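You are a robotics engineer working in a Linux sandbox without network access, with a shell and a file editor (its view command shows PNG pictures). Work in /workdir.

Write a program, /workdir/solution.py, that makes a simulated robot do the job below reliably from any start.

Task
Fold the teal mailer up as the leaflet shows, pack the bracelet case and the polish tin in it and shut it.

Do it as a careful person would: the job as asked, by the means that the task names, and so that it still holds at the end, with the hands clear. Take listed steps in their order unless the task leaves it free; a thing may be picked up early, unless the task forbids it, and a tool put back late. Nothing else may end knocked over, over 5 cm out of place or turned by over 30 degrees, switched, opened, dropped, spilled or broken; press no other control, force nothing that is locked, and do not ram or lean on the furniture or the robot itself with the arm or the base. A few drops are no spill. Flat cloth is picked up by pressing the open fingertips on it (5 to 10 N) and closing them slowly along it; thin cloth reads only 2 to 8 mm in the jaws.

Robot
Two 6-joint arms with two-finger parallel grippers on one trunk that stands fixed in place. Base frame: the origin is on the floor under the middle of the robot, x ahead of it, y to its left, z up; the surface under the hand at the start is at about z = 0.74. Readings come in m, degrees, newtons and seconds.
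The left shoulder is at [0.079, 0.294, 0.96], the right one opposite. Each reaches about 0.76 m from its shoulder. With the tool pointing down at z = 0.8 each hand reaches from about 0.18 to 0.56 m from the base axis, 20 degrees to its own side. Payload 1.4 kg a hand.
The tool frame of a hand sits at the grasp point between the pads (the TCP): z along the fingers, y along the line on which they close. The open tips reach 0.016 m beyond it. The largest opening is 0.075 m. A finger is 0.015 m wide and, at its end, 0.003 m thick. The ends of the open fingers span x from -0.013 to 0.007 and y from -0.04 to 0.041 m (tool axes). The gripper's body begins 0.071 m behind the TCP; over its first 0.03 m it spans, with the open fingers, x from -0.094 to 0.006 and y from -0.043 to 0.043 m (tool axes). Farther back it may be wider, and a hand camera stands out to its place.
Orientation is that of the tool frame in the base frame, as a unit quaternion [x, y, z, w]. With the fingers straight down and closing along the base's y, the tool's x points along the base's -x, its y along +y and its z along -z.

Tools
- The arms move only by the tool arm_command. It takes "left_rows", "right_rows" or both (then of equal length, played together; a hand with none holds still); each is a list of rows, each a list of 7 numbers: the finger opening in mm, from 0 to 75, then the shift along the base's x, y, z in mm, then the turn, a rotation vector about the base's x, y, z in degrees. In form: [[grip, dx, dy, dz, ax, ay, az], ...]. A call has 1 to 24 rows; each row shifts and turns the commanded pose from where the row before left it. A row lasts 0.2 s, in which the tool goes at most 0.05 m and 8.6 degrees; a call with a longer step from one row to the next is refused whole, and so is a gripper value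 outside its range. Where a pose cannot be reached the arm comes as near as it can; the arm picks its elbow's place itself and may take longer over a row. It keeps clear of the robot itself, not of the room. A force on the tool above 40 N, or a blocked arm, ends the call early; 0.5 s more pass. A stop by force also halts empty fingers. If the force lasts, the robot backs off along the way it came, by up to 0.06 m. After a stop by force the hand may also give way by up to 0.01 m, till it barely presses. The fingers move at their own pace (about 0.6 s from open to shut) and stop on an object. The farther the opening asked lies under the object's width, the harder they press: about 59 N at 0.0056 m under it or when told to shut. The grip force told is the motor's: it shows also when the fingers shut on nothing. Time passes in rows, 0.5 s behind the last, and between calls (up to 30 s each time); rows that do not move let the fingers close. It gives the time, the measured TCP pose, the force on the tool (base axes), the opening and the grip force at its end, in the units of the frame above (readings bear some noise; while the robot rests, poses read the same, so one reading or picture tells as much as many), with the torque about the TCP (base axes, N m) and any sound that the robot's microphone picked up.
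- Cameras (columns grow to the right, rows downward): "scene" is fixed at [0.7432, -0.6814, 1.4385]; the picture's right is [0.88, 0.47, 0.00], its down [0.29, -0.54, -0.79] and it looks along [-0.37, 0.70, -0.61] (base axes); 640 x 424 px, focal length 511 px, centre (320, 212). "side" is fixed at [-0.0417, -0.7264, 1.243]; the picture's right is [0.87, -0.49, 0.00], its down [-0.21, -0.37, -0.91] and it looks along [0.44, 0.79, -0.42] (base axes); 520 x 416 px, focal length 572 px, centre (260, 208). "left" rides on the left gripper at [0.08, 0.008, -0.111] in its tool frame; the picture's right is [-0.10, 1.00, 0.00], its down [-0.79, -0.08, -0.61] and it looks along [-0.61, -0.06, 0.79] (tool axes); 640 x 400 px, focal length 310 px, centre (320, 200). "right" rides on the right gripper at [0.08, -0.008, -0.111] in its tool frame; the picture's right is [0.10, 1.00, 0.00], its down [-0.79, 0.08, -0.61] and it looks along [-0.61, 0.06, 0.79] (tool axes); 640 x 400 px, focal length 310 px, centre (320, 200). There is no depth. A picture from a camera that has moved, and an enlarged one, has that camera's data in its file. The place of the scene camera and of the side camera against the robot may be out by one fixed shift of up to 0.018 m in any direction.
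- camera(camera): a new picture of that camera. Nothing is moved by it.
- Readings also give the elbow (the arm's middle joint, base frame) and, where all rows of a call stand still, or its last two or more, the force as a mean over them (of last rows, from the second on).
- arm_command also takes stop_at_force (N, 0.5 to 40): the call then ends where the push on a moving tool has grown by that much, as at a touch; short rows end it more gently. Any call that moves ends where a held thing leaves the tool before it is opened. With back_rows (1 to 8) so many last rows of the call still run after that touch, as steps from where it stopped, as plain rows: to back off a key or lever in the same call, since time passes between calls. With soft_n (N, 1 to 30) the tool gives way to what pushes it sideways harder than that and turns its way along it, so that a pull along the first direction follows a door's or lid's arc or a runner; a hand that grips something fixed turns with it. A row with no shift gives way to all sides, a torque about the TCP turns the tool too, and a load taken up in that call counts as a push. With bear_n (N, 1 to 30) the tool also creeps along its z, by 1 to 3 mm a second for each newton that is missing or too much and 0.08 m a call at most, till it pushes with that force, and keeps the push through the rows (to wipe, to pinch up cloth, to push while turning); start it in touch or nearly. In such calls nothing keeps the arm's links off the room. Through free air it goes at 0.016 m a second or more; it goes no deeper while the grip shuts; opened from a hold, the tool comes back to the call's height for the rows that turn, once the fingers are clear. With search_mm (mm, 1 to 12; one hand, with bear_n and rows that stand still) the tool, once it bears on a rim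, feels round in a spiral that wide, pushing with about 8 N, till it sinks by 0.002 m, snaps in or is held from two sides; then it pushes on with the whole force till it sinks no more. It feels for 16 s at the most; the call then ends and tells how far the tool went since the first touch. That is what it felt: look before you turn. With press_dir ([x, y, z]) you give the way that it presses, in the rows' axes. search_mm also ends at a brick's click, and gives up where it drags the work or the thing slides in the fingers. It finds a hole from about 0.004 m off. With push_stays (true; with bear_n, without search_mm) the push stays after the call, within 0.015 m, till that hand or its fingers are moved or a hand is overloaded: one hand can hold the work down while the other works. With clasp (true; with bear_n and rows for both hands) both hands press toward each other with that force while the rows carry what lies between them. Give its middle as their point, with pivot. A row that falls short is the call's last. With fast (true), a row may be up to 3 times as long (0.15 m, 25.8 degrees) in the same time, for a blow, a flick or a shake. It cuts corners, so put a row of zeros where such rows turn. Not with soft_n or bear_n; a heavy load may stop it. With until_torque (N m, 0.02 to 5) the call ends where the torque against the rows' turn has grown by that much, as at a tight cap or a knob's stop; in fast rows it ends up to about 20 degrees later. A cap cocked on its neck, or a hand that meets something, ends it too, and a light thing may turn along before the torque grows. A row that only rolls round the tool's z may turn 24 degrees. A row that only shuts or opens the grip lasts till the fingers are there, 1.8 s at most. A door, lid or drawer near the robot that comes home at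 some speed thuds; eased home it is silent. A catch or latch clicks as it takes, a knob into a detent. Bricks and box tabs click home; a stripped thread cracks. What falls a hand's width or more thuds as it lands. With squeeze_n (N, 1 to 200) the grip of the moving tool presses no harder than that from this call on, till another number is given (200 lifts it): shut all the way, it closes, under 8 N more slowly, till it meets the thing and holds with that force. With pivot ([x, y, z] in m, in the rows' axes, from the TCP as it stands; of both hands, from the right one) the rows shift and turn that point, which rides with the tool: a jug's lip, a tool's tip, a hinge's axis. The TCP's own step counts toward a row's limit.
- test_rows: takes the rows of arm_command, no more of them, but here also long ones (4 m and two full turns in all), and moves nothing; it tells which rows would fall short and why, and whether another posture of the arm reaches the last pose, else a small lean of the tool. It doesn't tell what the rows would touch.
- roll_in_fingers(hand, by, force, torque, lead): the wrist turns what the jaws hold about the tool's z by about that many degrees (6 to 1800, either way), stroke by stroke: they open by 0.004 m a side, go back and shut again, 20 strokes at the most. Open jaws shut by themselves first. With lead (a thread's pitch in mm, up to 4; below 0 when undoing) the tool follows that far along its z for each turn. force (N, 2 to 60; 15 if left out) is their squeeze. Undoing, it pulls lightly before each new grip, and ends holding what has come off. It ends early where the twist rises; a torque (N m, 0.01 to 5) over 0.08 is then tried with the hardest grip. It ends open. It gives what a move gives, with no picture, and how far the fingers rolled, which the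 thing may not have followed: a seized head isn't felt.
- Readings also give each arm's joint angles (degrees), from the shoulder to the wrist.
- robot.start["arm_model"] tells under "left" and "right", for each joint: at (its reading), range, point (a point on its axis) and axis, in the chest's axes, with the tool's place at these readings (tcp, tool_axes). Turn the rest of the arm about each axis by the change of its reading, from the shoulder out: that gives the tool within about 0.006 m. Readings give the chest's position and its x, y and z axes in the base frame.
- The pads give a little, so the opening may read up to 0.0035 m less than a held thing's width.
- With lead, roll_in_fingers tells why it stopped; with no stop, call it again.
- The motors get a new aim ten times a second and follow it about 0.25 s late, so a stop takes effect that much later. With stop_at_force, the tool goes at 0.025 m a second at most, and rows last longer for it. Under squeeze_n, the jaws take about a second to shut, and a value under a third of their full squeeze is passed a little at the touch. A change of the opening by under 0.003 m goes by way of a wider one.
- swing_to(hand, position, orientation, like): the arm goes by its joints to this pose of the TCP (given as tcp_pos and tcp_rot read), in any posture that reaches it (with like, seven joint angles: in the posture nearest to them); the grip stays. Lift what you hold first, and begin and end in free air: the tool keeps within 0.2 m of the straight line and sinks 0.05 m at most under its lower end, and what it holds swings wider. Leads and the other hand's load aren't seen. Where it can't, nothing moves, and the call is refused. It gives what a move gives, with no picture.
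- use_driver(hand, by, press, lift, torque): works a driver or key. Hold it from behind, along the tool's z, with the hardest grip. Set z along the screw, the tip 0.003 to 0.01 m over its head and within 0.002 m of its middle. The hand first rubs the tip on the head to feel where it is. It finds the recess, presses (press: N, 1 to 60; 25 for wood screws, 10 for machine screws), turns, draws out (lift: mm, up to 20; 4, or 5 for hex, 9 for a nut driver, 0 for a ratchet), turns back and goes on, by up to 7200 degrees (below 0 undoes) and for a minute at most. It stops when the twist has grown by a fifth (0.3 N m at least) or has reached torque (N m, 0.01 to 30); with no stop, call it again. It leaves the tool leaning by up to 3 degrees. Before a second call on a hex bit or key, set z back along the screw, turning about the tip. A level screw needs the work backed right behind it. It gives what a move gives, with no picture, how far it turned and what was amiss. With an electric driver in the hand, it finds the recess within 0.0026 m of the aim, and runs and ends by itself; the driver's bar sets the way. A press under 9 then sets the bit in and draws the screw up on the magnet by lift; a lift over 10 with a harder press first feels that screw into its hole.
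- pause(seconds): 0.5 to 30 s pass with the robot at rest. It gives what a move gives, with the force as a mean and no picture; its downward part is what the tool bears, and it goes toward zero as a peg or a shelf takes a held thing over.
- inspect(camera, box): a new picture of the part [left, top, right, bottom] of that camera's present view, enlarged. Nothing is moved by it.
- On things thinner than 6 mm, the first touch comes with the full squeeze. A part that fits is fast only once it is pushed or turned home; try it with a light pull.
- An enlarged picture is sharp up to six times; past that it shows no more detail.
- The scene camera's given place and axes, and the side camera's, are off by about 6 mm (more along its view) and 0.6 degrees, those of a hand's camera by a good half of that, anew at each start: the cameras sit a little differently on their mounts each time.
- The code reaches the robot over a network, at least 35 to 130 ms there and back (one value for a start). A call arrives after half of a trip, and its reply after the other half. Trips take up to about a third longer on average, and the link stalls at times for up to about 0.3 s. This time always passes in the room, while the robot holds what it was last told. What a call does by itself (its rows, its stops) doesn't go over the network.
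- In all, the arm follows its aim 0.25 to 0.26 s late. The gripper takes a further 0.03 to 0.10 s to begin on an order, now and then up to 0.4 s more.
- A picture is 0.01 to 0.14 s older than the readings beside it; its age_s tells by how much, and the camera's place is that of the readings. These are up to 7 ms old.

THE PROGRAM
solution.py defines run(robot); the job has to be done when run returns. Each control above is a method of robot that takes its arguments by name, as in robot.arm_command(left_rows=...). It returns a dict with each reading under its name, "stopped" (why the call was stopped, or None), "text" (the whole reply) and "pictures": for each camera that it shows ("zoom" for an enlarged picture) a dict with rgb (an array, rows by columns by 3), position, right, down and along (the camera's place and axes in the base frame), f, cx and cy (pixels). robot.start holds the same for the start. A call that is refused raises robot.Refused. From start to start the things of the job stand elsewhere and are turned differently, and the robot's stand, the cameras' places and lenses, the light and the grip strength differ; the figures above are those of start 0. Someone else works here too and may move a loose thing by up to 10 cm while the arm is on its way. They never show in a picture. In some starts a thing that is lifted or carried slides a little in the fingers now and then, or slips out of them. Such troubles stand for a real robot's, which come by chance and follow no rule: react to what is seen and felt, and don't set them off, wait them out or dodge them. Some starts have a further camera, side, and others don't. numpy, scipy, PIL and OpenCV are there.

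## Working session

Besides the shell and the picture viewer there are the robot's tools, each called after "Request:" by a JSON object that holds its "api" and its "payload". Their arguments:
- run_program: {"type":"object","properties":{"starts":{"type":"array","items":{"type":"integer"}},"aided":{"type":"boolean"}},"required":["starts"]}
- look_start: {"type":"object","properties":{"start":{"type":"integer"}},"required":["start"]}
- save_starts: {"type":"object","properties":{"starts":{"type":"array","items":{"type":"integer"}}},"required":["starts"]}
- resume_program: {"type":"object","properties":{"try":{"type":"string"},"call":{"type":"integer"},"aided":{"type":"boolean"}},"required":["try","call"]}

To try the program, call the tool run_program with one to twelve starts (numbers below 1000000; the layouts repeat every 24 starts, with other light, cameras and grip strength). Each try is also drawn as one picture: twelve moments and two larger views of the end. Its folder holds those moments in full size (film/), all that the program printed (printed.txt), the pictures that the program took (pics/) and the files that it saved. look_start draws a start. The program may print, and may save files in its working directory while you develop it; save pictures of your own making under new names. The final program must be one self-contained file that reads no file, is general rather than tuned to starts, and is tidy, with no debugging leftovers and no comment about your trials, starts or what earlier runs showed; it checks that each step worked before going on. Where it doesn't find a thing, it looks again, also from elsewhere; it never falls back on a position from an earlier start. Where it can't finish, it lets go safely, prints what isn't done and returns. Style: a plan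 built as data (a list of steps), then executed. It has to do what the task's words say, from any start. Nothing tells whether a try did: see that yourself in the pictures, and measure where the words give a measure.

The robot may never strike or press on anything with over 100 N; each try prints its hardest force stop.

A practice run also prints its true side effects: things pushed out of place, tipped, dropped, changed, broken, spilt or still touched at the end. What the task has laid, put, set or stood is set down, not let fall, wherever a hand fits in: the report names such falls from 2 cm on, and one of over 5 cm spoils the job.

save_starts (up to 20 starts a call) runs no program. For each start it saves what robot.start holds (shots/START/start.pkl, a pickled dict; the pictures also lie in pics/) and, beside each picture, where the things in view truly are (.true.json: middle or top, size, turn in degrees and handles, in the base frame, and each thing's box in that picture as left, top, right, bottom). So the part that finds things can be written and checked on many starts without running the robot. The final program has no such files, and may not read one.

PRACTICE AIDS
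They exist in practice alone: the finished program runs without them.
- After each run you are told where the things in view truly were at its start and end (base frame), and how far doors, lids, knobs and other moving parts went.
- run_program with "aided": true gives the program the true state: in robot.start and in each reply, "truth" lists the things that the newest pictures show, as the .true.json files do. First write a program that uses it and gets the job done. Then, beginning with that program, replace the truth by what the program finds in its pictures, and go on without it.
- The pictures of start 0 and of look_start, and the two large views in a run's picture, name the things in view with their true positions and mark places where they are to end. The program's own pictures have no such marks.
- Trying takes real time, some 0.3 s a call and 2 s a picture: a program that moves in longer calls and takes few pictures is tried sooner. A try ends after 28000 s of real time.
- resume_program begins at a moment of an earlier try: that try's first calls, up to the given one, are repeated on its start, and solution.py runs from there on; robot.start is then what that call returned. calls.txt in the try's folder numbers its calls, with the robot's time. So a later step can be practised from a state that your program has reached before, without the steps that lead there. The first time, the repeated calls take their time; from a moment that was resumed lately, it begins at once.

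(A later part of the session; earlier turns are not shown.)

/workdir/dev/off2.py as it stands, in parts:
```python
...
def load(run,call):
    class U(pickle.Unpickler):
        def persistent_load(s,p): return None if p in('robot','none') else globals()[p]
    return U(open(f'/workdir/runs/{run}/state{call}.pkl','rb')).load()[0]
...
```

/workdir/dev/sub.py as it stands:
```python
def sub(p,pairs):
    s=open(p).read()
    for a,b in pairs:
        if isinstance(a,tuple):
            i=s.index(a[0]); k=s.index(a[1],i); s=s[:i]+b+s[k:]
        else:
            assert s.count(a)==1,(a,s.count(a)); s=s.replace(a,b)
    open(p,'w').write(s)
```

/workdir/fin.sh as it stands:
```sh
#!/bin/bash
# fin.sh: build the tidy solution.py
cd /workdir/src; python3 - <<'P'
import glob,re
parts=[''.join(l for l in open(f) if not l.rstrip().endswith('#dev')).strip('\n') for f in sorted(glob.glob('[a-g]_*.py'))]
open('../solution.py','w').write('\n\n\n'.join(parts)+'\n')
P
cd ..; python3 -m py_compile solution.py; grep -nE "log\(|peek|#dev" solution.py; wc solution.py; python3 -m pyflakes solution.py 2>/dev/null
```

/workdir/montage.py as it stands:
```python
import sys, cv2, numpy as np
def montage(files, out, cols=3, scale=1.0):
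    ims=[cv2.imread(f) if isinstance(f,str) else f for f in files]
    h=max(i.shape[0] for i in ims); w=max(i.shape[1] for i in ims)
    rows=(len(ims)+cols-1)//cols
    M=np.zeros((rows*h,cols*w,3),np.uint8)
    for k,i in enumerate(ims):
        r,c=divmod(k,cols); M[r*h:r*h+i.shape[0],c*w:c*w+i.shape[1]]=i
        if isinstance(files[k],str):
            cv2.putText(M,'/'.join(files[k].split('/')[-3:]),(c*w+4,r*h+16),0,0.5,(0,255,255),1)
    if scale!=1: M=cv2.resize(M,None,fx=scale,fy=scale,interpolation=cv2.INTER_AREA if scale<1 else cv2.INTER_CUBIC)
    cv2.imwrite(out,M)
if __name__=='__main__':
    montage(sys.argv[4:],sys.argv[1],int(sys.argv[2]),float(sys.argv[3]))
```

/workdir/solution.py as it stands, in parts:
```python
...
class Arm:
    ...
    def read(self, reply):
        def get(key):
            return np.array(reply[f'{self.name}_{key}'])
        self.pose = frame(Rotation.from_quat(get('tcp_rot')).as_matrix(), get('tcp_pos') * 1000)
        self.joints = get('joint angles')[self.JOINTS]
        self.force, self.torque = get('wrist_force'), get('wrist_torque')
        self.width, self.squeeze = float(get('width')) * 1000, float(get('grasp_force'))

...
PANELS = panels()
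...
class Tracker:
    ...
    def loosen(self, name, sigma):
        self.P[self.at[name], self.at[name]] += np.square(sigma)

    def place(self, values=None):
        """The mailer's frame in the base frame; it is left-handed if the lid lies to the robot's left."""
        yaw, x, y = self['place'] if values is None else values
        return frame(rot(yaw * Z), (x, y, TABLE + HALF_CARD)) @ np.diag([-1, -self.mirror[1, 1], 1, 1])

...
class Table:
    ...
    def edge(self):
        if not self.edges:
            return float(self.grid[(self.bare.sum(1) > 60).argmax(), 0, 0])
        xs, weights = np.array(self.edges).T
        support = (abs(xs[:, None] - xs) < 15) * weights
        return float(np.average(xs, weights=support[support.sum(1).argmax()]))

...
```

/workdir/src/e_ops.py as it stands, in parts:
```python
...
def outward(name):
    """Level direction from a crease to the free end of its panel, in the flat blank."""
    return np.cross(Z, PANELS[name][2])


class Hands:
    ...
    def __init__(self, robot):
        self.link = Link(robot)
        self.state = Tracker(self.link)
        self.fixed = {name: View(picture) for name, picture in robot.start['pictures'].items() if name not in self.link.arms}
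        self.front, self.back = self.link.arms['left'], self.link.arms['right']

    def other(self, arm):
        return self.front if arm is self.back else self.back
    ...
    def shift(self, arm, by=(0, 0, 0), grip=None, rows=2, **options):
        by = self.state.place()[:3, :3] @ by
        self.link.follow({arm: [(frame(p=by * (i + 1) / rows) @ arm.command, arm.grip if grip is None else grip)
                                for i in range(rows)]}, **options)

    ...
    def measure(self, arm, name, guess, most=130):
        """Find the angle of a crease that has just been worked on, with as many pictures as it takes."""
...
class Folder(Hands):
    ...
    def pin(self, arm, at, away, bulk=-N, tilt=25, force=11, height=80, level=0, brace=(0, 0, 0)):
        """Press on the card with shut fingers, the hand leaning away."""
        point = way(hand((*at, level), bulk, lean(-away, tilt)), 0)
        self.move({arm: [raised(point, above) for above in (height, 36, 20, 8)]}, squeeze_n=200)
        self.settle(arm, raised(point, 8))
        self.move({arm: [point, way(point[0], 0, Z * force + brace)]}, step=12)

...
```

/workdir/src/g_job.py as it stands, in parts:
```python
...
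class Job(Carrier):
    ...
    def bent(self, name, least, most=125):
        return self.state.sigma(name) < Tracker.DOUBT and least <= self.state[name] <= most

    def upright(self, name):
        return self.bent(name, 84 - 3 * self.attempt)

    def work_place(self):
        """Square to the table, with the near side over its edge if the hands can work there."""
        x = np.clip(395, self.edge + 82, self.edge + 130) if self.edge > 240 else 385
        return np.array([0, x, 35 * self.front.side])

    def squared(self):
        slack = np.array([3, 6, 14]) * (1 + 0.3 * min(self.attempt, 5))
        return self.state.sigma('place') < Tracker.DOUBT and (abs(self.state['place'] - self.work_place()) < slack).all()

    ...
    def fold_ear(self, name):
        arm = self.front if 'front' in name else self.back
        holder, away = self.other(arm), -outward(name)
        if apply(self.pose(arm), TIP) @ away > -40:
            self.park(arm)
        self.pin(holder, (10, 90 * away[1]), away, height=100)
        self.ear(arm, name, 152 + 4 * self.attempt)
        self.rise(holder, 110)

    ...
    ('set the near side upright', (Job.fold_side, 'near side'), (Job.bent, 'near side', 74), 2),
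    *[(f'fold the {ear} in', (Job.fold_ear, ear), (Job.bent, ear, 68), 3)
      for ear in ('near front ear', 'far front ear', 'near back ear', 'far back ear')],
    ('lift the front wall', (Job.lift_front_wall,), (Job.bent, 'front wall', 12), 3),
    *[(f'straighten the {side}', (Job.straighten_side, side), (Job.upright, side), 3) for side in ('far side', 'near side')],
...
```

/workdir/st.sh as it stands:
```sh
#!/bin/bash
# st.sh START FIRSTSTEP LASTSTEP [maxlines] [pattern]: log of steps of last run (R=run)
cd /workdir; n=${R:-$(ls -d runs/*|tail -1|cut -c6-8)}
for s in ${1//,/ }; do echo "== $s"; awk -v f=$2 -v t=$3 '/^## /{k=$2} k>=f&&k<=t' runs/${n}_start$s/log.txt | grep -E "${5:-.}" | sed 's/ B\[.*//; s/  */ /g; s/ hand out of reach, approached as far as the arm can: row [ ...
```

```bash
cd /workdir && sed -i 's/return np.array(\[0, x, 35 \* self.front.side\])/return np.array([0.0, x, 35 * self.front.side])/' src/g_job.py && ./fin.sh | tail -1; awk '/^## /{k=$2} k>=18&&k<=21' runs/084_start121/log.txt | grep -E "^##|B\[" | sed 's/  */ /g; s/\. / /g' | cut -c1-130 | head -16;  awk '/^## /{k=$2} k>=9&&k<=11' runs/084_start54/log.txt | grep -E "^##|B\[|stopped" | sed 's/  */ /g; s/\. / /g; s/wt=[^ ]* //' | cut -c1-130 | head -24; grep -E "^##|be=" runs/084_start64/log.txt | awk '/^## /{k=$2} k>=10&&k<=19' | sed 's/ B\[.*//' | cut -c1-110 | head -40; sed -n '/    def ear/,/    @static/p' src/e_ops.py; p=runs/084_start54; python3 montage.py pics/m.png 3 0.7 $p/o275_right.png $p/v282_peak.png $p/o284_right.png $p/o285_scene.png runs/084_start121/v599_peak.png runs/084_start121/o588_right.png
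```

```text
  1972  11957 100278 solution.py
## 18 click the tabs home t=743
531 scene 0.84 B[ 2 400 38.] err[ 0 -8 1.]
531 side 0.94 B[ 2 400 38.] err[ 0 -7 1.]
531 left 0.91 B[ 2 400 38.] err[ 0 -7 1.] d[-0 3 -3.] 0.4
## 19 fold the far wing t=762
536 right 0.45 fbe=88/83~0 B[ 2 407 32.] err[ 0 -15 7.] d[ 3 -9 3.] 0.9
550 right 0.93 fbe=88/84~0 B[ 2 407 31.] err[ 1 -10 -1.] d[ 7 -6 -3.] 1.0
## 20 slide the tray along t=799
554 left 0.76 fbe=84/83~0 B[ 2 406 34.] err[ 1 -7 -2.] d[4 3 0.] 0.6
563 left 0.78 B[ 0 424 120.] err[-0 -8 -2.] d[ 0 -3 1.] 0.3
## 21 fold the near wing t=815
568 left 0.68 B[ 0 424 120.] err[ 0 -8 -0.] d[ 0 4 -2.] 0.5
581 right 0.88 B[ 0 427 119.] err[ -1 -12 0.] d[-4 4 -1.] 1.2
582 scene 0.83 B[ 0 427 119.] err[-1 -8 -0.]
583 side 0.88 B[ 0 427 119.] err[-0 -8 -0.]
588 right 0.75 nw=21/17~1 fbe=87/84~0 fw=93/95~0 B[ 0 428 117.] err[-0 -8 2.] d[ 4 -2 2.] 1.0
## 9 fold the far front ear in t=295
226 left 0.89 fw=-0/4~1 B[ 1 406 36.] err[ 1 -6 8.] d[ 4 -5 2.] 0.4
 [229] stopped in row 17 (left hand): the held thing left the tool; the commanded pose is now the measured one
 [234] stopped in row 5 (left hand): the held thing left the tool; the commanded pose is now the measured one
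236 left 0.72 fw=-0/4~1 fs=80/81~1 fbe=0/-1~0 B[ -2 396 16.] err[ 2 0 17.] d[ -3 -12 -2.] 1.9
237 scene 0.85 B[ -2 396 16.] err[ 2 -5 7.]
238 side 0.82 B[ -2 396 16.] err[ 2 -5 6.]
239 right 0.90 B[ -2 396 16.] err[ 2 -5 6.] d[ 2 -1 0.] 0.9
241 left 0.89 B[ -2 396 16.] err[ 2 -5 6.] d[-1 -0 0.] 0.3
247 left 0.93 ffe=55/55~0 B[ -2 396 16.] err[ 2 -5 6.] d[ 0 -1 0.] 0.3
255 left 0.85 fs=70/70~1 B[ -2 397 17.] err[ 2 -5 5.] d[ 0 0 -1.] 0.2
## 10 fold the near back ear in t=353
261 right 0.90 ffe=91/91~1 B[ -2 397 16.] err[ 2 -7 6.] d[-4 1 2.] 0.8
269 right 0.84 ns=75/75~0 B[ -1 397 16.] err[ 1 -7 6.] d[ 1 -0 -1.] 0.3
## 11 fold the far back ear in t=382
275 right 0.95 nbe=92/92~1 B[ -1 397 17.] err[ 1 -6 6.] d[ 2 2 -0.] 0.6
 [278] stopped in row 15 (right hand): the held thing left the tool; the commanded pose is now the measured one
284 right 0.00 fs=82/70~5 ffe=95/90~1 B[ -2 344 48.] err[ 2 47 -25.] d[-1 -1 0.] 0.4
285 scene 0.00 fs=82/70~5 ffe=95/90~1 B[ -2 344 48.] err[ 2 47 -25.]
286 side 0.00 fs=82/70~5 ffe=95/90~1 B[ -2 344 48.] err[ 2 47 -25.]
287 left 0.00 fs=82/70~5 ffe=95/90~1 B[ -2 344 48.] err[ 2 47 -25.] d[-1 0 -0.] 0.1
289 right 0.00 fs=82/70~5 ffe=95/90~1 B[ -2 344 48.] err[ 2 47 -25.] d[0 0 0.] 0.0
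298 scene 0.00 B[-60 444 251.] err[ 60 -53 -228.] TILT 3
298 side 0.00 B[-60 444 251.] err[ 60 -53 -228.] TILT 3
## 10 fold the near back ear in t=479
374 >> peak nbe=146 ns=79  F [ 0.  1. -1.] tip [46. 17.  5.] w 31.9
## 11 fold the far back ear in t=507
382 right 0.91 wt=0/-5~3 nbe=86/87~0
388 >> peak fbe=119 fs=92 tilt 1 F [2. 8. 3.] tip [-53.  33.   9.] w 32.5
390 right 0.84 wt=0/-5~3 bw=-0/1~0 nbe=73/87~0 fs=83/83~0
## 12 lift the front wall t=532
394 left 0.79 wt=0/-5~3 nbe=73/87~0 nw=0/5~0 fbe=70/69~0
408 left 0.81 wt=1/-5~3 iw=1/3~3 bw=-0/1~0 ns=88/74~2 nbe=73/87~0 nw=0/5~0
409 scene 0.63 wt=1/-5~3 ns=88/76~1 nbe=73/86~0 nw=0/5~0
## 13 straighten the far side t=561
412 left 0.66 fw=16/17~3 wt=1/-5~3 ns=88/77~1 nbe=73/86~0
422 left 0.63 wt=1/-5~3 ns=87/80~0 nbe=73/86~0
425 left 0.66 wt=1/-5~3 ns=87/80~0 nbe=73/86~0 fs=84/81~1
435 left 0.64 wt=1/-5~3 ns=87/80~0 nbe=73/86~0
## 14 straighten the near side t=593
438 left 0.67 wt=1/-5~3 ns=87/80~0 nbe=73/85~0 fs=84/83~0
448 left 0.90 wt=1/-5~3 nbe=73/85~0
## 15 fold the front wall up t=610
454 left 0.84 wt=1/-5~3 ns=88/85~1 nbe=73/85~0
467 left 0.79 wt=1/-5~3 iw=1/3~3 nbe=73/85~0
## 16 crease the wall top t=644
470 left 0.86 fw=49/53~3 wt=1/-5~3 nbe=73/85~0
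493 scene 0.71 fw=48/45~2 wt=46/44~6 iw=1/9~5 nbe=73/85~0
493 side 0.84 wt=46/40~4 iw=1/9~5 nbe=73/85~0
493 left 0.79 wt=46/41~4 iw=1/9~4 nbe=73/85~0
493 scene 0.56 fw=48/37~1 wt=46/5~2 nbe=73/85~0
493 side 0.74 fw=48/36~1 wt=46/6~2 nbe=73/85~0
493 left 0.69 fw=48/37~1 wt=46/5~2 nbe=73/85~0
## 17 roll the inner wall over the ears t=674
499 left 0.77 iw=1/7~4 nbe=73/85~0
## 18 click the tabs home t=708
536 scene 0.79 nbe=73/85~0
536 side 0.76 nbe=73/85~0
536 left 0.91 nbe=73/85~0
## 19 fold the far wing t=726
541 right 0.69 bw=5/0~0 nbe=73/85~0 fbe=60/69~0
555 right 0.77 bw=5/0~0 nbe=73/85~0 fbe=60/69~0
    def ear(self, arm, name, peak):
        """Push an ear round with a fingertip near the table, the hand leaning outward."""
        out, along = outward(PANELS[name][0]), outward(name)

        def at(angle, height=6, clear=0, opening=32, push=0):
            roll, yaw = np.interp(angle, [60, 110], [7, 0]), np.interp(angle, [0, 60], [30 if out[0] > 0 else 10, 35])
            (ear, face), (line, normal) = ((along * cosd(a) - out * sind(a), out * cosd(a) + along * sind(a)) for a in (angle, yaw))
            spot = 86 * out + 62.2 * along + Z * height + ear * np.interp(angle, [30, 110], [55, 45])
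            spot = spot + face * (1 + clear + np.interp(angle - yaw, [0, 60, 120], [0, 8, 7]))
            return way(hand(spot, -line, lean(-line, 32) - normal * sind(roll), normal, opening), opening, face * push)
        start = self.state[name] - 4
        outside = (start, 6, 24, 55) if start < 30 else (start, 6, 12)
        self.approach(arm, at(*outside), 75, squeeze_n=200)
        self.move({arm: [at(*outside)]})
        self.settle(arm, at(*outside))
        self.move({arm: [at(a, push=np.interp(a, [0, 10, 80, 130], [0, 5, 4, 1])) for a in steps(start, peak, 10.5)]})
        self.settle(arm, at(peak))
        self.wait(6)
        self.peek('peak', arm)  #dev
        rest = 0.577 * peak - 10
        self.move({arm: [at(a) for a in np.linspace(peak, rest, 8)] + [at(rest, 80)]})
        self.disturb()
        self.state.loosen(PANELS[name][0], 5)
        self.measure(arm, name, 82)

    @staticmethod
```

View /workdir/pics/m.png

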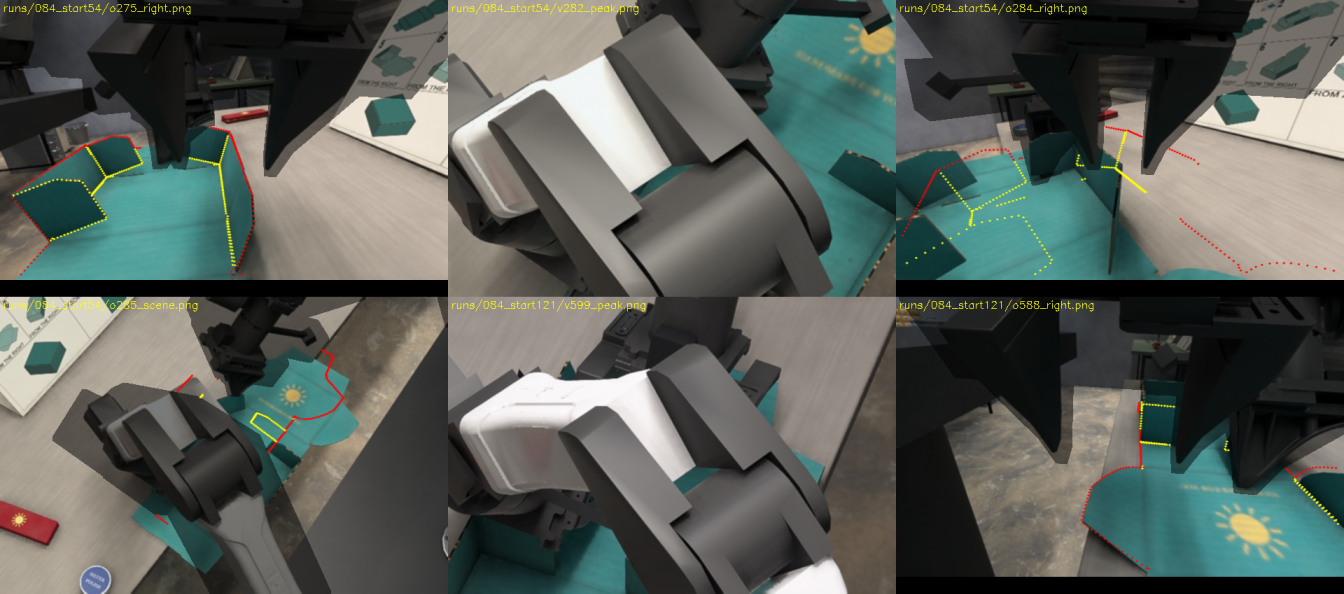

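```bash
cd /workdir; sed -n '/    def crease/,/    def grasp_wall/p' src/e_ops.py; R=084 ./st.sh 112 24 27 22 '##|>>|SPOIL|shapes|trouble'; for d in runs/07[89]_start* runs/084_start{47,119,103,112,121}; do echo -n "$(awk '/^## /{k=$2} (k==10||k==11) && /scan/{v[$2]=$5} k==22 && /hoisted/{h=h" "$4" "$5} END{print v["nbe"],v["fbe"],h}' $d/log.txt) | "; done; echo; python3 - <<'E'
import numpy as np
np.set_printoptions(precision=0,suppress=True)
for l in open('/workdir/runs/084_start121/data.txt'):
    d=eval(l)
    if d[1]=='right' and (588<=d[0]<=599 or 611<=d[0]<=622): print(d[0],np.array(d[7]),np.array(d[5]),round(d[8]))
E
```

```text
    def crease(self, arm, name, hinge, length, bulk, peak, pitch, push=0):
        """Lead a lifted panel over with the pad of one open finger, far enough for it to spring back upright."""
        out, hinge, radius = outward(name), np.array(hinge, float), length - 14

        def at(angle, bite=8, push=0):
            if angle <= 90:
                spot = out * (length * cosd(angle) + HALF_CARD - bite * np.clip((80 - angle) / 30, 0, 1))
                spot = spot + Z * max(5, length * sind(angle) - 14)
            else:
                spot = out * (radius * cosd(angle) + HALF_CARD) + Z * (radius * sind(angle) + HALF_CARD)
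            return way(hand(hinge + spot, bulk, lean(bulk, pitch), out, 75), 75, lean(out, angle) * push, hinge + spot)
        angle = max(10, self.state[name] - 18)
        self.approach(arm, at(angle, -7), 50, squeeze_n=200)
        self.move({arm: [at(angle, -7)]})
        self.settle(arm, at(angle, -7))
        points = [at(a, push=push * np.clip((a - 40) / 30, 0, 1)) for a in steps(angle, peak, 9)]
        if push:
            self.lead({arm: points + points[-1:] * 3})
        else:
            self.move({arm: points})
            self.settle(arm, points[-1], 2)
        self.wait(6)
        self.peek('peak', arm)  #dev
        self.move({arm: [at(a, 0) for a in np.linspace(peak, 0.577 * peak - 14, 8)]})
        self.rise(arm)
        self.disturb()
        self.measure(arm, name, 0.55 * peak - 4 + 2 * push)
        for ear in (child for child in CREASES if PANELS[child][0] == name):
            self.state.loosen(ear, 5)

    def grasp_wall(self, arm, name, v, bulk, pitch):
== 112
## 24 fold the back wall up t=806
562 >> up lid=15 bw=90 nbe=90 iw=84 wt=96 F [ 2 2 -0] tip [ 2 54 113] w 0.1
 shapes [258.4 258.1 124.2 263 ]
## 25 pack the bracelet case t=839
590 >> set F [ 2 -0 1] tip [ 2 28 8] w 41.4
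## 26 pack the polish tin t=867
615 >> set F [ 3 -1 3] tip [ 2 -26 4] w 50.0
## 27 lead the lid over and tuck the flap in t=894
629 >> a47 lid=40 bw=90 fbe=90 F [-3 -1 1] tip [-3 48 87] w 75.1
635 >> cradle lid=58 F [3 3 1] tip [ 1 40 66] w 75.1
644 >> bent flap=114 lid=55 F [ 2 -3 0] tip [ 4 -55 67] w 0.0
646 >> in3 flap=116 lid=53 F [ 0 -5 -0] tip [ 2 -53 71] w 0.0
648 >> in5 flap=113 lid=55 F [ 2 -7 -1] tip [ 2 -58 67] w 0.0
650 >> in7 flap=106 lid=59 F [ 8 -11 -1] tip [ 2 -65 61] w 0.0
652 >> in8 flap=101 lid=66 F [ 3 -12 -1] tip [ 1 -68 62] w 0.0
655 >> off bw=88 lid=95 flap=85 F [-3 -2 1] tip [-4 36 46] w 74.7
 shapes [214.8 247.6 221.4]
663 >> down bw=90 lid=92 flap=88 F [-0 1 5] tip [-3 44 43] w 74.8
667 >> free lid=95 flap=85 bw=88 
 shapes [246.8 132.3 0 0 0 ]
92.4 97.2  bw=50 tilt | 92.6 91.0  bw=50 fbe=90 | 92.6 92.2  nbe=84 iw=99 | 90.2 92.2  bw=50 tilt | 91.3 91.9  bw=50 tilt | 92.7 90.1  bw=50 fbe=89 | 90.0 93.1  bw=50 tilt | 92.0 99.5  bw=50 tilt | 85.3 91.5  nbe=87 bw=50 | 90.4 85.8  bw=50 fbe=88 | 90.6 91.2  bw=50 tilt | 92.5 93.5  bw=50 tilt | 89.8 95.6  bw=49 tilt | 91.2 89.3  bw=50 tilt | 93.2 98.6  bw=49 tilt | 92.9 90.7  bw=50 tilt | 90.4 92.2  bw=50 tilt | 88.5 87.4  ns=89 nbe=87 | 86.4 96.4  nbe=87 bw=50 | 93.6 93.0  bw=50 tilt | 89.3 90.3  bw=49 tilt | 87.2 94.5  nbe=88 bw=50 | 89.7 91.0  bw=50 tilt | 89.8 91.8  nbe=87 bw=50 | 82.2 84.2  | 
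589 [101. 203.  10.] [-3.  0.  2.] 75
590 [105. 204.   4.] [-1. -0.  2.] 75
591 [ 88. 206.  11.] [-2. -0.  0.] 75
592 [ 69. 205.  30.] [-1.  0. -2.] 75
593 [ 39. 204.  46.] [-1. -1.  0.] 75
594 [ 30. 204.  35.] [-3. -1. -0.] 75
595 [ 22. 204.  22.] [-7. -2.  1.] 75
596 [ 14. 203.  14.] [-3. -2.  1.] 75
597 [ 12. 203.  16.] [-2. -1.  0.] 75
612 [102. 204.   9.] [-1. -0.  3.] 75
613 [103. 204.   5.] [-0. -0.  1.] 75
614 [ 89. 205.  11.] [-2.  0. -0.] 75
615 [ 65. 205.  31.] [-2. -0. -1.] 75
616 [ 44. 205.  43.] [-2. -0.  1.] 75
617 [ 34. 205.  36.] [-2. -1.  0.] 75
618 [ 25. 205.  24.] [-2. -1.  1.] 75
619 [ 15. 202.  10.] [-6. -1.  2.] 75
620 [ 11. 203.  14.] [-2. -0. -0.] 75
```

```bash
cd /workdir && cat > /tmp/ed.py <<'E'
exec(open('dev/sub.py').read())
sub('src/e_ops.py',[
("""        self.front, self.back = self.link.arms['left'], self.link.arms['right']
""","""        self.front, self.back = self.link.arms['left'], self.link.arms['right']
        self.creased = []
"""),
("""far enough for it to spring back upright.\"\"\"
        out, hinge, radius = outward(name), np.array(hinge, float), length - 14

        def at(angle, bite=8, push=0):
""","""far enough for it to spring back upright.

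        Each time that it is done again, the finger goes farther under the panel's edge.
        \"\"\"
        out, hinge, radius = outward(name), np.array(hinge, float), length - 14
        deep = 8 + 4 * min(self.creased.count(name), 3) * (self.state[name] < 45)
        self.creased.append(name)

        def at(angle, bite=deep, push=0):
"""),
("""        self.state.loosen(PANELS[name][0], 5)
        self.measure(arm, name, 82)
""","""        self.state.loosen(PANELS[name][0], 5)
        if name == 'far back ear':
            self.state.loosen('near back ear', 7)
        self.measure(arm, name, 82)
"""),
])
sub('src/g_job.py',[
("""    def upright(self, name):
        return self.bent(name, 84 - 3 * self.attempt)
""","""    def upright(self, name, least=84):
        return self.bent(name, least - 3 * self.attempt)
"""),
("""        self.pin(holder, (10, 90 * away[1]), away, height=100)
        self.ear(arm, name, 152 + 4 * self.attempt)
""","""        self.pin(holder, (10, 90 * away[1]), away, force=15, height=100)
        try:
            self.ear(arm, name, 152 + 4 * min(self.attempt, 2))
        except Trouble:
            if 'far' in name and self.state['place'][1] < self.edge + 90:
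                self.shift(holder, -40 * N, rows=8)  # the blank may have slid to the table's edge
            raise
"""),
("""(Job.fold_ear, ear), (Job.bent, ear, 68), 3)
      for ear in ('near front ear', 'far front ear', 'near back ear', 'far back ear')],
""","""(Job.fold_ear, ear), (Job.upright, ear, 78), 5)
      for ear in ('near front ear', 'far front ear', 'near back ear', 'far back ear')],
    ('set the near back ear right', (Job.fold_ear, 'near back ear'), (Job.upright, 'near back ear', 76), 3),
"""),
])
E
python3 /tmp/ed.py && ./fin.sh && cp solution.py final_v3.py && grep -n "^N\b\|^N,\|N, V" src/a_geom.py | head -3; python3 - <<'E'
import pickle,glob
for f in sorted(glob.glob('/workdir/src/[a-g]_*.py')): exec(open(f).read())
class U(pickle.Unpickler):
    def persistent_load(s,p): return None if p in('robot','none') else globals()[p]
j=U(open(sorted(glob.glob('/workdir/runs/084_start47/state*.pkl'))[0],'rb')).load()[0]
for e in (200,300):
    j.edge=e; print(j.work_place(), j.work_place().dtype, j.upright('near back ear',78), j.squared(), j.state.place()[:3,:3]@(-40*N))
E
```

```text
288:            logs = np.log(self.rgb + 12)
304:        colours = np.log(sample(self.rgb, pixels[:, None] + offsets[:, None] * normals[:, None]) + 12)
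661:        colour = np.log(sample(view.rgb, pixels) + 12)
  1986  12047 100982 solution.py
[  0. 385.  35.] float64 False False [ 34.92028673 -19.50829502   0.        ]
[  0. 395.  35.] float64 False False [ 34.92028673 -19.50829502   0.        ]
```

Request:
{"api": "run_program", "payload": {"starts": [124,125,126,127,128,129,130,131,132,133,134,135]}}

```text
start 124: the program ran to its end; ended at 938 s after 654 calls; force stops 1, the hardest at 40 N; side effects: none; picture: runs/085_start124/film.png
truly, at the start (base frame, m): teal mailer middle [0.482, 0.081, 0.741], turned 165.0 degrees; bracelet case middle [0.533, 0.312, 0.75], turned -148.0 degrees; teal mailer inside top [0.481, 0.08, 0.742], turned 165.0 degrees; polish tin middle [0.366, -0.295, 0.748], turned 25.0 degrees; teal mailer right lid wing middle [0.333, -0.071, 0.741], turned to 0.0 degrees (shut 90.0, open 0.0); teal mailer lid middle [0.434, -0.095, 0.741], turned to -0.0 degrees (shut 90.0, open 0.0); teal mailer right back ear middle [0.347, 0.023, 0.741], turned to 0.0 degrees (shut 90.0, open 0.0); teal mailer lid flap middle [0.412, -0.177, 0.741], turned to -0.0 degrees (shut 90.0, open 0.0); teal mailer back wall middle [0.457, -0.009, 0.741], turned to -0.0 degrees (shut 90.0, open 0.0); teal mailer right side middle [0.371, 0.111, 0.741], turned to 0.0 degrees (shut 90.0, open 0.0); teal mailer left lid wing middle [0.533, -0.125, 0.741], turned to 0.0 degrees (shut 90.0, open 0.0); teal mailer left back ear middle [0.568, -0.037, 0.741], turned to 0.0 degrees (shut 90.0, open 0.0); teal mailer right front ear middle [0.395, 0.2, 0.741], turned to -0.0 degrees (shut 90.0, open 0.0); teal mailer left side middle [0.592, 0.052, 0.741], turned to -0.0 degrees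 (shut 90.0, open 0.0); teal mailer front wall middle [0.506, 0.171, 0.741], turned to -0.0 degrees (shut 90.0, open 0.0); teal mailer wall top middle [0.514, 0.201, 0.741], turned to -0.0 degrees (shut 90.0, open 0.0)
truly, at the end (base frame, m): teal mailer middle [0.41, 0.125, 0.741], turned -177.0 degrees; teal mailer wall top middle [0.407, 0.187, 0.798], turned to 90.8 degrees (shut 90.0, open 0.0); teal mailer front wall middle [0.406, 0.19, 0.77], turned to 89.5 degrees (shut 90.0, open 0.0); teal mailer inner wall middle [0.407, 0.185, 0.77], turned to 88.9 degrees (shut 90.0, open 0.0); teal mailer lid flap middle [0.407, 0.181, 0.768], turned to 84.9 degrees (shut 90.0, open 0.0); teal mailer lid middle [0.41, 0.119, 0.795], turned to 94.6 degrees (shut 90.0, open 0.0); teal mailer right lid wing middle [0.33, 0.118, 0.774], turned to 96.7 degrees (shut 90.0, open 0.0); teal mailer right side middle [0.324, 0.121, 0.77], turned to 89.9 degrees (shut 90.0, open 0.0); teal mailer left side middle [0.495, 0.129, 0.77], turned to 91.1 degrees (shut 90.0, open 0.0); teal mailer right back ear middle [0.356, 0.06, 0.769], turned to 89.5 degrees (shut 90.0, open 0.0); teal mailer back wall middle [0.413, 0.059, 0.77], turned to 88.0 degrees (shut 90.0, open 0.0); copper face plate middle [0.5, -0.65, 0.747], turned -90.0 degrees
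truly, parts that move: teal mailer right lid wing turns from 90 (shut) to 0 (open) degrees: 0 at the start, -0.2 to 163.3 on the way, 96.7 at the end; teal mailer lid turns from 90 (shut) to 0 (open) degrees: -0 at the start, -1.5 to 94.8 on the way, 94.6 at the end; teal mailer right back ear turns from 90 (shut) to 0 (open) degrees: 0 at the start, -10.9 to 151.6 on the way, 89.5 at the end; teal mailer lid flap turns from 90 (shut) to 0 (open) degrees: -0 at the start, -0 to 117 on the way, 84.9 at the end; teal mailer back wall turns from 90 (shut) to 0 (open) degrees: -0 at the start, -9.5 to 90.4 on the way, 88 at the end; teal mailer right side turns from 90 (shut) to 0 (open) degrees: 0 at the start, 0 to 146.1 on the way, 89.9 at the end; teal mailer left lid wing turns from 90 (shut) to 0 (open) degrees: 0 at the start, 0 to 168.9 on the way, 99.9 at the end; teal mailer left back ear turns from 90 (shut) to 0 (open) degrees: 0 at the start, -2.4 to 154.9 on the way, 89.6 at the end
The mailer is folded, packed and shut.

start 125: the program ran to its end; ended at 904 s after 643 calls; force stops 0; side effects: none; picture: runs/085_start125/film.png
truly, at the start (base frame, m): teal mailer middle [0.37, 0.046, 0.741], turned -3.0 degrees; bracelet case middle [0.614, 0.385, 0.748], turned 66.0 degrees; teal mailer inside top [0.37, 0.047, 0.742], turned -3.0 degrees; polish tin middle [0.549, -0.308, 0.748], turned 100.0 degrees; teal mailer inner wall middle [0.363, -0.109, 0.741], turned to -0.0 degrees (shut 90.0, open 0.0); teal mailer wall top middle [0.364, -0.078, 0.741], turned to -0.0 degrees (shut 90.0, open 0.0); teal mailer front wall middle [0.366, -0.047, 0.741], turned to -0.0 degrees (shut 90.0, open 0.0); teal mailer left front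 ear middle [0.252, -0.04, 0.741], turned to -0.0 degrees (shut 90.0, open 0.0); teal mailer left side middle [0.256, 0.051, 0.741], turned to -0.0 degrees (shut 90.0, open 0.0); teal mailer right front ear middle [0.48, -0.051, 0.741], turned to -0.0 degrees (shut 90.0, open 0.0); teal mailer lid flap middle [0.382, 0.314, 0.741], turned to -0.0 degrees (shut 90.0, open 0.0); teal mailer left lid wing middle [0.275, 0.237, 0.741], turned to 0.0 degrees (shut 90.0, open 0.0); teal mailer right side middle [0.484, 0.041, 0.741], turned to -0.0 degrees (shut 90.0, open 0.0); teal mailer back wall middle [0.374, 0.139, 0.741], turned to -0.0 degrees (shut 90.0, open 0.0); teal mailer left back ear middle [0.26, 0.143, 0.741], turned to 0.0 degrees (shut 90.0, open 0.0); teal mailer lid middle [0.378, 0.228, 0.741], turned to 0.0 degrees (shut 90.0, open 0.0)
truly, at the end (base frame, m): teal mailer middle [0.422, -0.137, 0.741], turned 0.0 degrees; teal mailer wall top middle [0.421, -0.199, 0.798], turned to 88.9 degrees (shut 90.0, open 0.0); teal mailer front wall middle [0.421, -0.202, 0.77], turned to 89.5 degrees (shut 90.0, open 0.0); teal mailer inner wall middle [0.421, -0.197, 0.77], turned to 90.6 degrees (shut 90.0, open 0.0); teal mailer lid flap middle [0.421, -0.193, 0.768], turned to 85.3 degrees (shut 90.0, open 0.0); teal mailer left lid wing middle [0.342, -0.133, 0.774], turned to 96.6 degrees (shut 90.0, open 0.0); teal mailer left side middle [0.336, -0.136, 0.77], turned to 89.9 degrees (shut 90.0, open 0.0); teal mailer lid middle [0.422, -0.131, 0.795], turned to 94.4 degrees (shut 90.0, open 0.0); teal mailer right side middle [0.507, -0.137, 0.77], turned to 90.9 degrees (shut 90.0, open 0.0); teal mailer left back ear middle [0.365, -0.074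, 0.769], turned to 89.5 degrees (shut 90.0, open 0.0); teal mailer back wall middle [0.422, -0.071, 0.77], turned to 88.0 degrees (shut 90.0, open 0.0); copper face plate middle [0.45, -0.6, 0.747], turned -90.0 degrees
truly, parts that move: teal mailer inner wall turns from 90 (shut) to 0 (open) degrees: -0 at the start, -2.1 to 108.8 on the way, 90.6 at the end; teal mailer wall top turns from 90 (shut) to 0 (open) degrees: -0 at the start, -2.2 to 103.3 on the way, 88.9 at the end; teal mailer front wall turns from 90 (shut) to 0 (open) degrees: -0 at the start, -0.1 to 91.1 on the way, 89.5 at the end; teal mailer left front ear turns from 90 (shut) to 0 (open) degrees: -0 at the start, -6.4 to 147 on the way, 89.6 at the end; teal mailer left side turns from 90 (shut) to 0 (open) degrees: -0 at the start, -0 to 143.6 on the way, 89.9 at the end; teal mailer right front ear turns from 90 (shut) to 0 (open) degrees: -0 at the start, -3.4 to 149 on the way, 89.6 at the end; teal mailer lid flap turns from 90 (shut) to 0 (open) degrees: -0 at the start, -0 to 117.6 on the way, 85.3 at the end; teal mailer left lid wing turns from 90 (shut) to 0 (open) degrees: 0 at the start, 0 to 163.5 on the way, 96.6 at the end
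The mailer is folded, packed and shut.

start 126: the program ran to its end; ended at 897 s after 594 calls; force stops 0; side effects: none; picture: runs/085_start126/film.png
truly, at the start (base frame, m): teal mailer middle [0.503, 0.014, 0.741], turned 158.0 degrees; bracelet case middle [0.576, 0.343, 0.748], turned 15.0 degrees; teal mailer inside top [0.503, 0.013, 0.742], turned 158.0 degrees; polish tin middle [0.443, -0.44, 0.748], turned -177.0 degrees; teal mailer right lid wing middle [0.336, -0.119, 0.741], turned to 0.0 degrees (shut 90.0, open 0.0); teal mailer right side middle [0.397, 0.058, 0.741], turned to -0.0 degrees (shut 90.0, open 0.0); teal mailer right front ear middle [0.432, 0.142, 0.741], turned to -0.0 degrees (shut 90.0, open 0.0); teal mailer right back ear middle [0.363, -0.027, 0.741], turned to 0.0 degrees (shut 90.0, open 0.0); teal mailer lid middle [0.434, -0.155, 0.741], turned to -0.0 degrees (shut 90.0, open 0.0); teal mailer lid flap middle [0.401, -0.234, 0.741], turned to -0.0 degrees (shut 90.0, open 0.0); teal mailer back wall middle [0.468, -0.072, 0.741], turned to -0.0 degrees (shut 90.0, open 0.0); teal mailer front wall middle [0.539, 0.101, 0.741], turned to -0.0 degrees (shut 90.0, open 0.0); teal mailer wall top middle [0.55, 0.129, 0.741], turned to -0.0 degrees (shut 90.0, open 0.0); teal mailer left lid wing middle [0.529, -0.197, 0.741], turned to 0.0 degrees (shut 90.0, open 0.0); teal mailer inner wall middle [0.562, 0.157, 0.741], turned to -0.0 degrees (shut 90.0, open 0.0); teal mailer left back ear middle [0.574, -0.114, 0.741], turned to 0.0 degrees (shut 90.0, open 0.0)
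truly, at the end (base frame, m): teal mailer middle [0.454, 0.142, 0.741], turned -180.0 degrees; teal mailer wall top middle [0.454, 0.205, 0.798], turned to 88.7 degrees (shut 90.0, open 0.0); teal mailer front wall middle [0.454, 0.207, 0.77], turned to 89.5 degrees (shut 90.0, open 0.0); teal mailer inner wall middle [0.454, 0.202, 0.77], turned to 90.8 degrees (shut 90.0, open 0.0); teal mailer lid flap middle [0.454, 0.198, 0.768], turned to 85.1 degrees (shut 90.0, open 0.0); teal mailer right side middle [0.368, 0.142, 0.77], turned to 89.7 degrees (shut 90.0, open 0.0); teal mailer right lid wing middle [0.374, 0.139, 0.774], turned to 94.4 degrees (shut 90.0, open 0.0); teal mailer lid middle [0.454, 0.136, 0.795], turned to 94.6 degrees (shut 90.0, open 0.0); teal mailer right back ear middle [0.398, 0.08, 0.769], turned to 89.5 degrees (shut 90.0, open 0.0); teal mailer left side middle [0.541, 0.142, 0.77], turned to 89.7 degrees (shut 90.0, open 0.0); teal mailer back wall middle [0.454, 0.076, 0.77], turned to 88.0 degrees (shut 90.0, open 0.0)
truly, parts that move: teal mailer right lid wing turns from 90 (shut) to 0 (open) degrees: 0 at the start, 0 to 159.4 on the way, 94.4 at the end; teal mailer right side turns from 90 (shut) to 0 (open) degrees: -0 at the start, -0 to 142.6 on the way, 89.7 at the end; teal mailer right front ear turns from 90 (shut) to 0 (open) degrees: -0 at the start, -5.6 to 152.7 on the way, 89.6 at the end; teal mailer right back ear turns from 90 (shut) to 0 (open) degrees: 0 at the start, -5.8 to 156.8 on the way, 89.5 at the end; teal mailer lid turns from 90 (shut) to 0 (open) degrees: -0 at the start, -0.5 to 94.8 on the way, 94.6 at the end; teal mailer lid flap turns from 90 (shut) to 0 (open) degrees: -0 at the start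, -0 to 119.4 on the way, 85.1 at the end; teal mailer back wall turns from 90 (shut) to 0 (open) degrees: -0 at the start, -10.9 to 90.5 on the way, 88 at the end; teal mailer front wall turns from 90 (shut) to 0 (open) degrees: -0 at the start, -0.1 to 91.2 on the way, 89.5 at the end
The mailer is folded, packed and shut.

start 127: the program ran to its end; ended at 975 s after 658 calls; force stops 0; side effects: none; picture: runs/085_start127/film.png
truly, at the start (base frame, m): teal mailer middle [0.482, -0.027, 0.741], turned 160.0 degrees; bracelet case middle [0.528, 0.293, 0.748], turned -37.0 degrees; teal mailer inside top [0.481, -0.029, 0.742], turned 160.0 degrees; polish tin middle [0.57, -0.375, 0.748], turned -125.0 degrees; teal mailer right front ear middle [0.405, 0.097, 0.741], turned to -0.0 degrees (shut 90.0, open 0.0); teal mailer right side middle [0.374, 0.011, 0.741], turned to -0.0 degrees (shut 90.0, open 0.0); teal mailer right back ear middle [0.343, -0.075, 0.741], turned to 0.0 degrees (shut 90.0, open 0.0); teal mailer front wall middle [0.513, 0.06, 0.741], turned to -0.0 degrees (shut 90.0, open 0.0); teal mailer wall top middle [0.523, 0.089, 0.741], turned to -0.0 degrees (shut 90.0, open 0.0); teal mailer inner wall middle [0.534, 0.118, 0.741], turned to -0.0 degrees (shut 90.0, open 0.0); copper face plate middle [0.5, -0.7, 0.747], turned -90.0 degrees; teal mailer lid flap middle [0.392, -0.28, 0.741], turned to -0.0 degrees (shut 90.0, open 0.0); teal mailer back wall middle [0.451, -0.115, 0.741], turned to -0.0 degrees (shut 90.0, open 0.0); teal mailer right lid wing middle [0.322, -0.168, 0.741], turned to 0.0 degrees (shut 90.0, open 0.0); straight brass ray middle [0.392, -0.847, 0.745], turned 86.0 degrees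; wavy copper ray middle [0.441, -0.852, 0.745], turned 89.0 degrees
truly, at the end (base frame, m): teal mailer middle [0.413, 0.133, 0.741], turned -179.0 degrees; teal mailer wall top middle [0.412, 0.195, 0.798], turned to 89.0 degrees (shut 90.0, open 0.0); teal mailer front wall middle [0.412, 0.197, 0.77], turned to 89.5 degrees (shut 90.0, open 0.0); teal mailer inner wall middle [0.412, 0.192, 0.77], turned to 90.4 degrees (shut 90.0, open 0.0); teal mailer lid flap middle [0.412, 0.189, 0.768], turned to 85.3 degrees (shut 90.0, open 0.0); teal mailer right lid wing middle [0.332, 0.128, 0.774], turned to 95.2 degrees (shut 90.0, open 0.0); teal mailer right side middle [0.327, 0.131, 0.77], turned to 89.9 degrees (shut 90.0, open 0.0); teal mailer lid middle [0.413, 0.127, 0.795], turned to 94.5 degrees (shut 90.0, open 0.0); teal mailer left side middle [0.498, 0.134, 0.77], turned to 90.7 degrees (shut 90.0, open 0.0); teal mailer back wall middle [0.414, 0.067, 0.77], turned to 88.0 degrees (shut 90.0, open 0.0); copper face plate middle [0.5, -0.7, 0.747], turned -90.0 degrees
truly, parts that move: teal mailer right front ear turns from 90 (shut) to 0 (open) degrees: -0 at the start, -6.1 to 151.4 on the way, 89.6 at the end; teal mailer right side turns from 90 (shut) to 0 (open) degrees: -0 at the start, -0 to 143 on the way, 89.9 at the end; teal mailer right back ear turns from 90 (shut) to 0 (open) degrees: 0 at the start, -6.3 to 153.3 on the way, 89.5 at the end; teal mailer front wall turns from 90 (shut) to 0 (open) degrees: -0 at the start, -0.1 to 90.6 on the way, 89.5 at the end; teal mailer wall top turns from 90 (shut) to 0 (open) degrees: -0 at the start, -0 to 99.6 on the way, 89 at the end; teal mailer inner wall turns from 90 (shut)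 to 0 (open) degrees: -0 at the start, -0 to 106.8 on the way, 90.4 at the end; teal mailer lid flap turns from 90 (shut) to 0 (open) degrees: -0 at the start, -0 to 120.8 on the way, 85.3 at the end; teal mailer back wall turns from 90 (shut) to 0 (open) degrees: -0 at the start, -10.8 to 90.4 on the way, 88 at the end
The mailer is folded, packed and shut.

start 128: the program ran to its end; ended at 835 s after 579 calls; force stops 0; side effects: none; picture: runs/085_start128/film.png
truly, at the start (base frame, m): teal mailer middle [0.421, 0.046, 0.741], turned 167.0 degrees; bracelet case middle [0.548, 0.357, 0.748], turned -2.0 degrees; teal mailer inside top [0.421, 0.045, 0.742], turned 167.0 degrees; polish tin middle [0.363, -0.313, 0.748], turned 94.0 degrees; teal mailer right lid wing middle [0.277, -0.111, 0.741], turned to 0.0 degrees (shut 90.0, open 0.0); teal mailer right back ear middle [0.289, -0.017, 0.741], turned to 0.0 degrees (shut 90.0, open 0.0); teal mailer lid middle [0.379, -0.132, 0.741], turned to -0.0 degrees (shut 90.0, open 0.0); teal mailer back wall middle [0.399, -0.045, 0.741], turned to -0.0 degrees (shut 90.0, open 0.0); teal mailer right side middle [0.309, 0.072, 0.741], turned to -0.0 degrees (shut 90.0, open 0.0); teal mailer lid flap middle [0.359, -0.215, 0.741], turned to -0.0 degrees (shut 90.0, open 0.0); teal mailer left lid wing middle [0.479, -0.159, 0.741], turned to 0.0 degrees (shut 90.0, open 0.0); teal mailer right front ear middle [0.331, 0.161, 0.741], turned to -0.0 degrees (shut 90.0, open 0.0); teal mailer left back ear middle [0.511, -0.07, 0.741], turned to 0.0 degrees (shut 90.0, open 0.0); teal mailer front wall middle [0.442, 0.137, 0.741], turned to -0.0 degrees (shut 90.0, open 0.0);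 teal mailer left side middle [0.532, 0.019, 0.741], turned to -0.0 degrees (shut 90.0, open 0.0); teal mailer wall top middle [0.449, 0.167, 0.741], turned to -0.0 degrees (shut 90.0, open 0.0)
truly, at the end (base frame, m): teal mailer middle [0.441, 0.113, 0.741], turned 180.0 degrees; teal mailer wall top middle [0.441, 0.176, 0.798], turned to 88.3 degrees (shut 90.0, open 0.0); teal mailer front wall middle [0.441, 0.178, 0.77], turned to 89.5 degrees (shut 90.0, open 0.0); teal mailer inner wall middle [0.441, 0.173, 0.77], turned to 91.0 degrees (shut 90.0, open 0.0); teal mailer lid flap middle [0.441, 0.169, 0.77], turned to 86.1 degrees (shut 90.0, open 0.0); teal mailer right lid wing middle [0.361, 0.111, 0.775], turned to 97.4 degrees (shut 90.0, open 0.0); teal mailer right side middle [0.355, 0.113, 0.77], turned to 89.5 degrees (shut 90.0, open 0.0); teal mailer lid middle [0.441, 0.108, 0.796], turned to 93.8 degrees (shut 90.0, open 0.0); teal mailer left side middle [0.527, 0.113, 0.77], turned to 90.8 degrees (shut 90.0, open 0.0); teal mailer right back ear middle [0.384, 0.051, 0.769], turned to 89.5 degrees (shut 90.0, open 0.0); teal mailer back wall middle [0.441, 0.048, 0.77], turned to 88.0 degrees (shut 90.0, open 0.0); copper face plate middle [0.5, -0.65, 0.747], turned -90.0 degrees
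truly, parts that move: teal mailer right lid wing turns from 90 (shut) to 0 (open) degrees: 0 at the start, 0 to 164.4 on the way, 97.4 at the end; teal mailer right back ear turns from 90 (shut) to 0 (open) degrees: 0 at the start, -9.9 to 145.7 on the way, 89.5 at the end; teal mailer lid turns from 90 (shut) to 0 (open) degrees: -0 at the start, -0.8 to 93.8 on the way, 93.8 at the end; teal mailer back wall turns from 90 (shut) to 0 (open) degrees: -0 at the start, -10.9 to 90.5 on the way, 88 at the end; teal mailer right side turns from 90 (shut) to 0 (open) degrees: -0 at the start, -0 to 145.6 on the way, 89.5 at the end; teal mailer lid flap turns from 90 (shut) to 0 (open) degrees: -0 at the start, -0 to 116 on the way, 86.1 at the end; teal mailer left lid wing turns from 90 (shut) to 0 (open) degrees: 0 at the start, 0 to 165.1 on the way, 94.6 at the end; teal mailer right front ear turns from 90 (shut) to 0 (open) degrees: -0 at the start, -9.7 to 153.8 on the way, 89.6 at the end
The mailer is folded, packed and shut.

start 129: the program ran to its end; ended at 927 s after 604 calls; force stops 0; side effects: none; picture: runs/085_start129/film.png
truly, at the start (base frame, m): teal mailer middle [0.504, -0.074, 0.741], turned 18.0 degrees; bracelet case middle [0.656, 0.294, 0.748], turned 42.0 degrees; teal mailer inside top [0.504, -0.072, 0.742], turned 18.0 degrees; polish tin middle [0.496, -0.424, 0.748], turned -58.0 degrees; teal mailer left side middle [0.395, -0.11, 0.741], turned to -0.0 degrees (shut 90.0, open 0.0); teal mailer left front ear middle [0.424, -0.196, 0.741], turned to -0.0 degrees (shut 90.0, open 0.0); teal mailer left back ear middle [0.367, -0.022, 0.741], turned to 0.0 degrees (shut 90.0, open 0.0); teal mailer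 left lid wing middle [0.347, 0.071, 0.741], turned to 0.0 degrees (shut 90.0, open 0.0); teal mailer front wall middle [0.533, -0.162, 0.741], turned to -0.0 degrees (shut 90.0, open 0.0); teal mailer back wall middle [0.475, 0.015, 0.741], turned to -0.0 degrees (shut 90.0, open 0.0); teal mailer wall top middle [0.543, -0.191, 0.741], turned to -0.0 degrees (shut 90.0, open 0.0); teal mailer inner wall middle [0.553, -0.22, 0.741], turned to -0.0 degrees (shut 90.0, open 0.0); teal mailer lid flap middle [0.42, 0.181, 0.741], turned to -0.0 degrees (shut 90.0, open 0.0); teal mailer lid middle [0.447, 0.1, 0.741], turned to -0.0 degrees (shut 90.0, open 0.0); teal mailer right side middle [0.613, -0.038, 0.741], turned to -0.0 degrees (shut 90.0, open 0.0); teal mailer right front ear middle [0.641, -0.125, 0.741], turned to -0.0 degrees (shut 90.0, open 0.0)
truly, at the end (base frame, m): teal mailer middle [0.407, -0.125, 0.741], turned -1.0 degrees; teal mailer wall top middle [0.407, -0.187, 0.798], turned to 89.8 degrees (shut 90.0, open 0.0); teal mailer front wall middle [0.407, -0.19, 0.77], turned to 89.5 degrees (shut 90.0, open 0.0); teal mailer inner wall middle [0.407, -0.185, 0.77], turned to 89.8 degrees (shut 90.0, open 0.0); teal mailer lid flap middle [0.407, -0.181, 0.769], turned to 85.3 degrees (shut 90.0, open 0.0); teal mailer left lid wing middle [0.326, -0.121, 0.774], turned to 93.5 degrees (shut 90.0, open 0.0); teal mailer left side middle [0.321, -0.124, 0.77], turned to 90.2 degrees (shut 90.0, open 0.0); teal mailer lid middle [0.407, -0.119, 0.796], turned to 94.3 degrees (shut 90.0, open 0.0); teal mailer right side middle [0.493, -0.126, 0.77], turned to 91.0 degrees (shut 90.0, open 0.0); teal mailer back wall middle [0.408, -0.059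, 0.77], turned to 88.0 degrees (shut 90.0, open 0.0); copper face plate middle [0.5, -0.65, 0.747], turned -90.0 degrees
truly, parts that move: teal mailer left side turns from 90 (shut) to 0 (open) degrees: -0 at the start, -0 to 146.7 on the way, 90.2 at the end; teal mailer left front ear turns from 90 (shut) to 0 (open) degrees: -0 at the start, -12 to 158.1 on the way, 89.6 at the end; teal mailer left back ear turns from 90 (shut) to 0 (open) degrees: 0 at the start, -12.2 to 156.4 on the way, 89.8 at the end; teal mailer left lid wing turns from 90 (shut) to 0 (open) degrees: 0 at the start, -0.2 to 158 on the way, 93.5 at the end; teal mailer front wall turns from 90 (shut) to 0 (open) degrees: -0 at the start, -0.1 to 90.7 on the way, 89.5 at the end; teal mailer back wall turns from 90 (shut) to 0 (open) degrees: -0 at the start, -11 to 90.4 on the way, 88 at the end; teal mailer wall top turns from 90 (shut) to 0 (open) degrees: -0 at the start, -0 to 102.9 on the way, 89.8 at the end; teal mailer inner wall turns from 90 (shut) to 0 (open) degrees: -0 at the start, -0.1 to 96.4 on the way, 89.8 at the end
The mailer is folded, packed and shut.

start 130: the program ran to its end; ended at 999 s after 676 calls; force stops 1, the hardest at 40 N; side effects: none; picture: runs/085_start130/film.png
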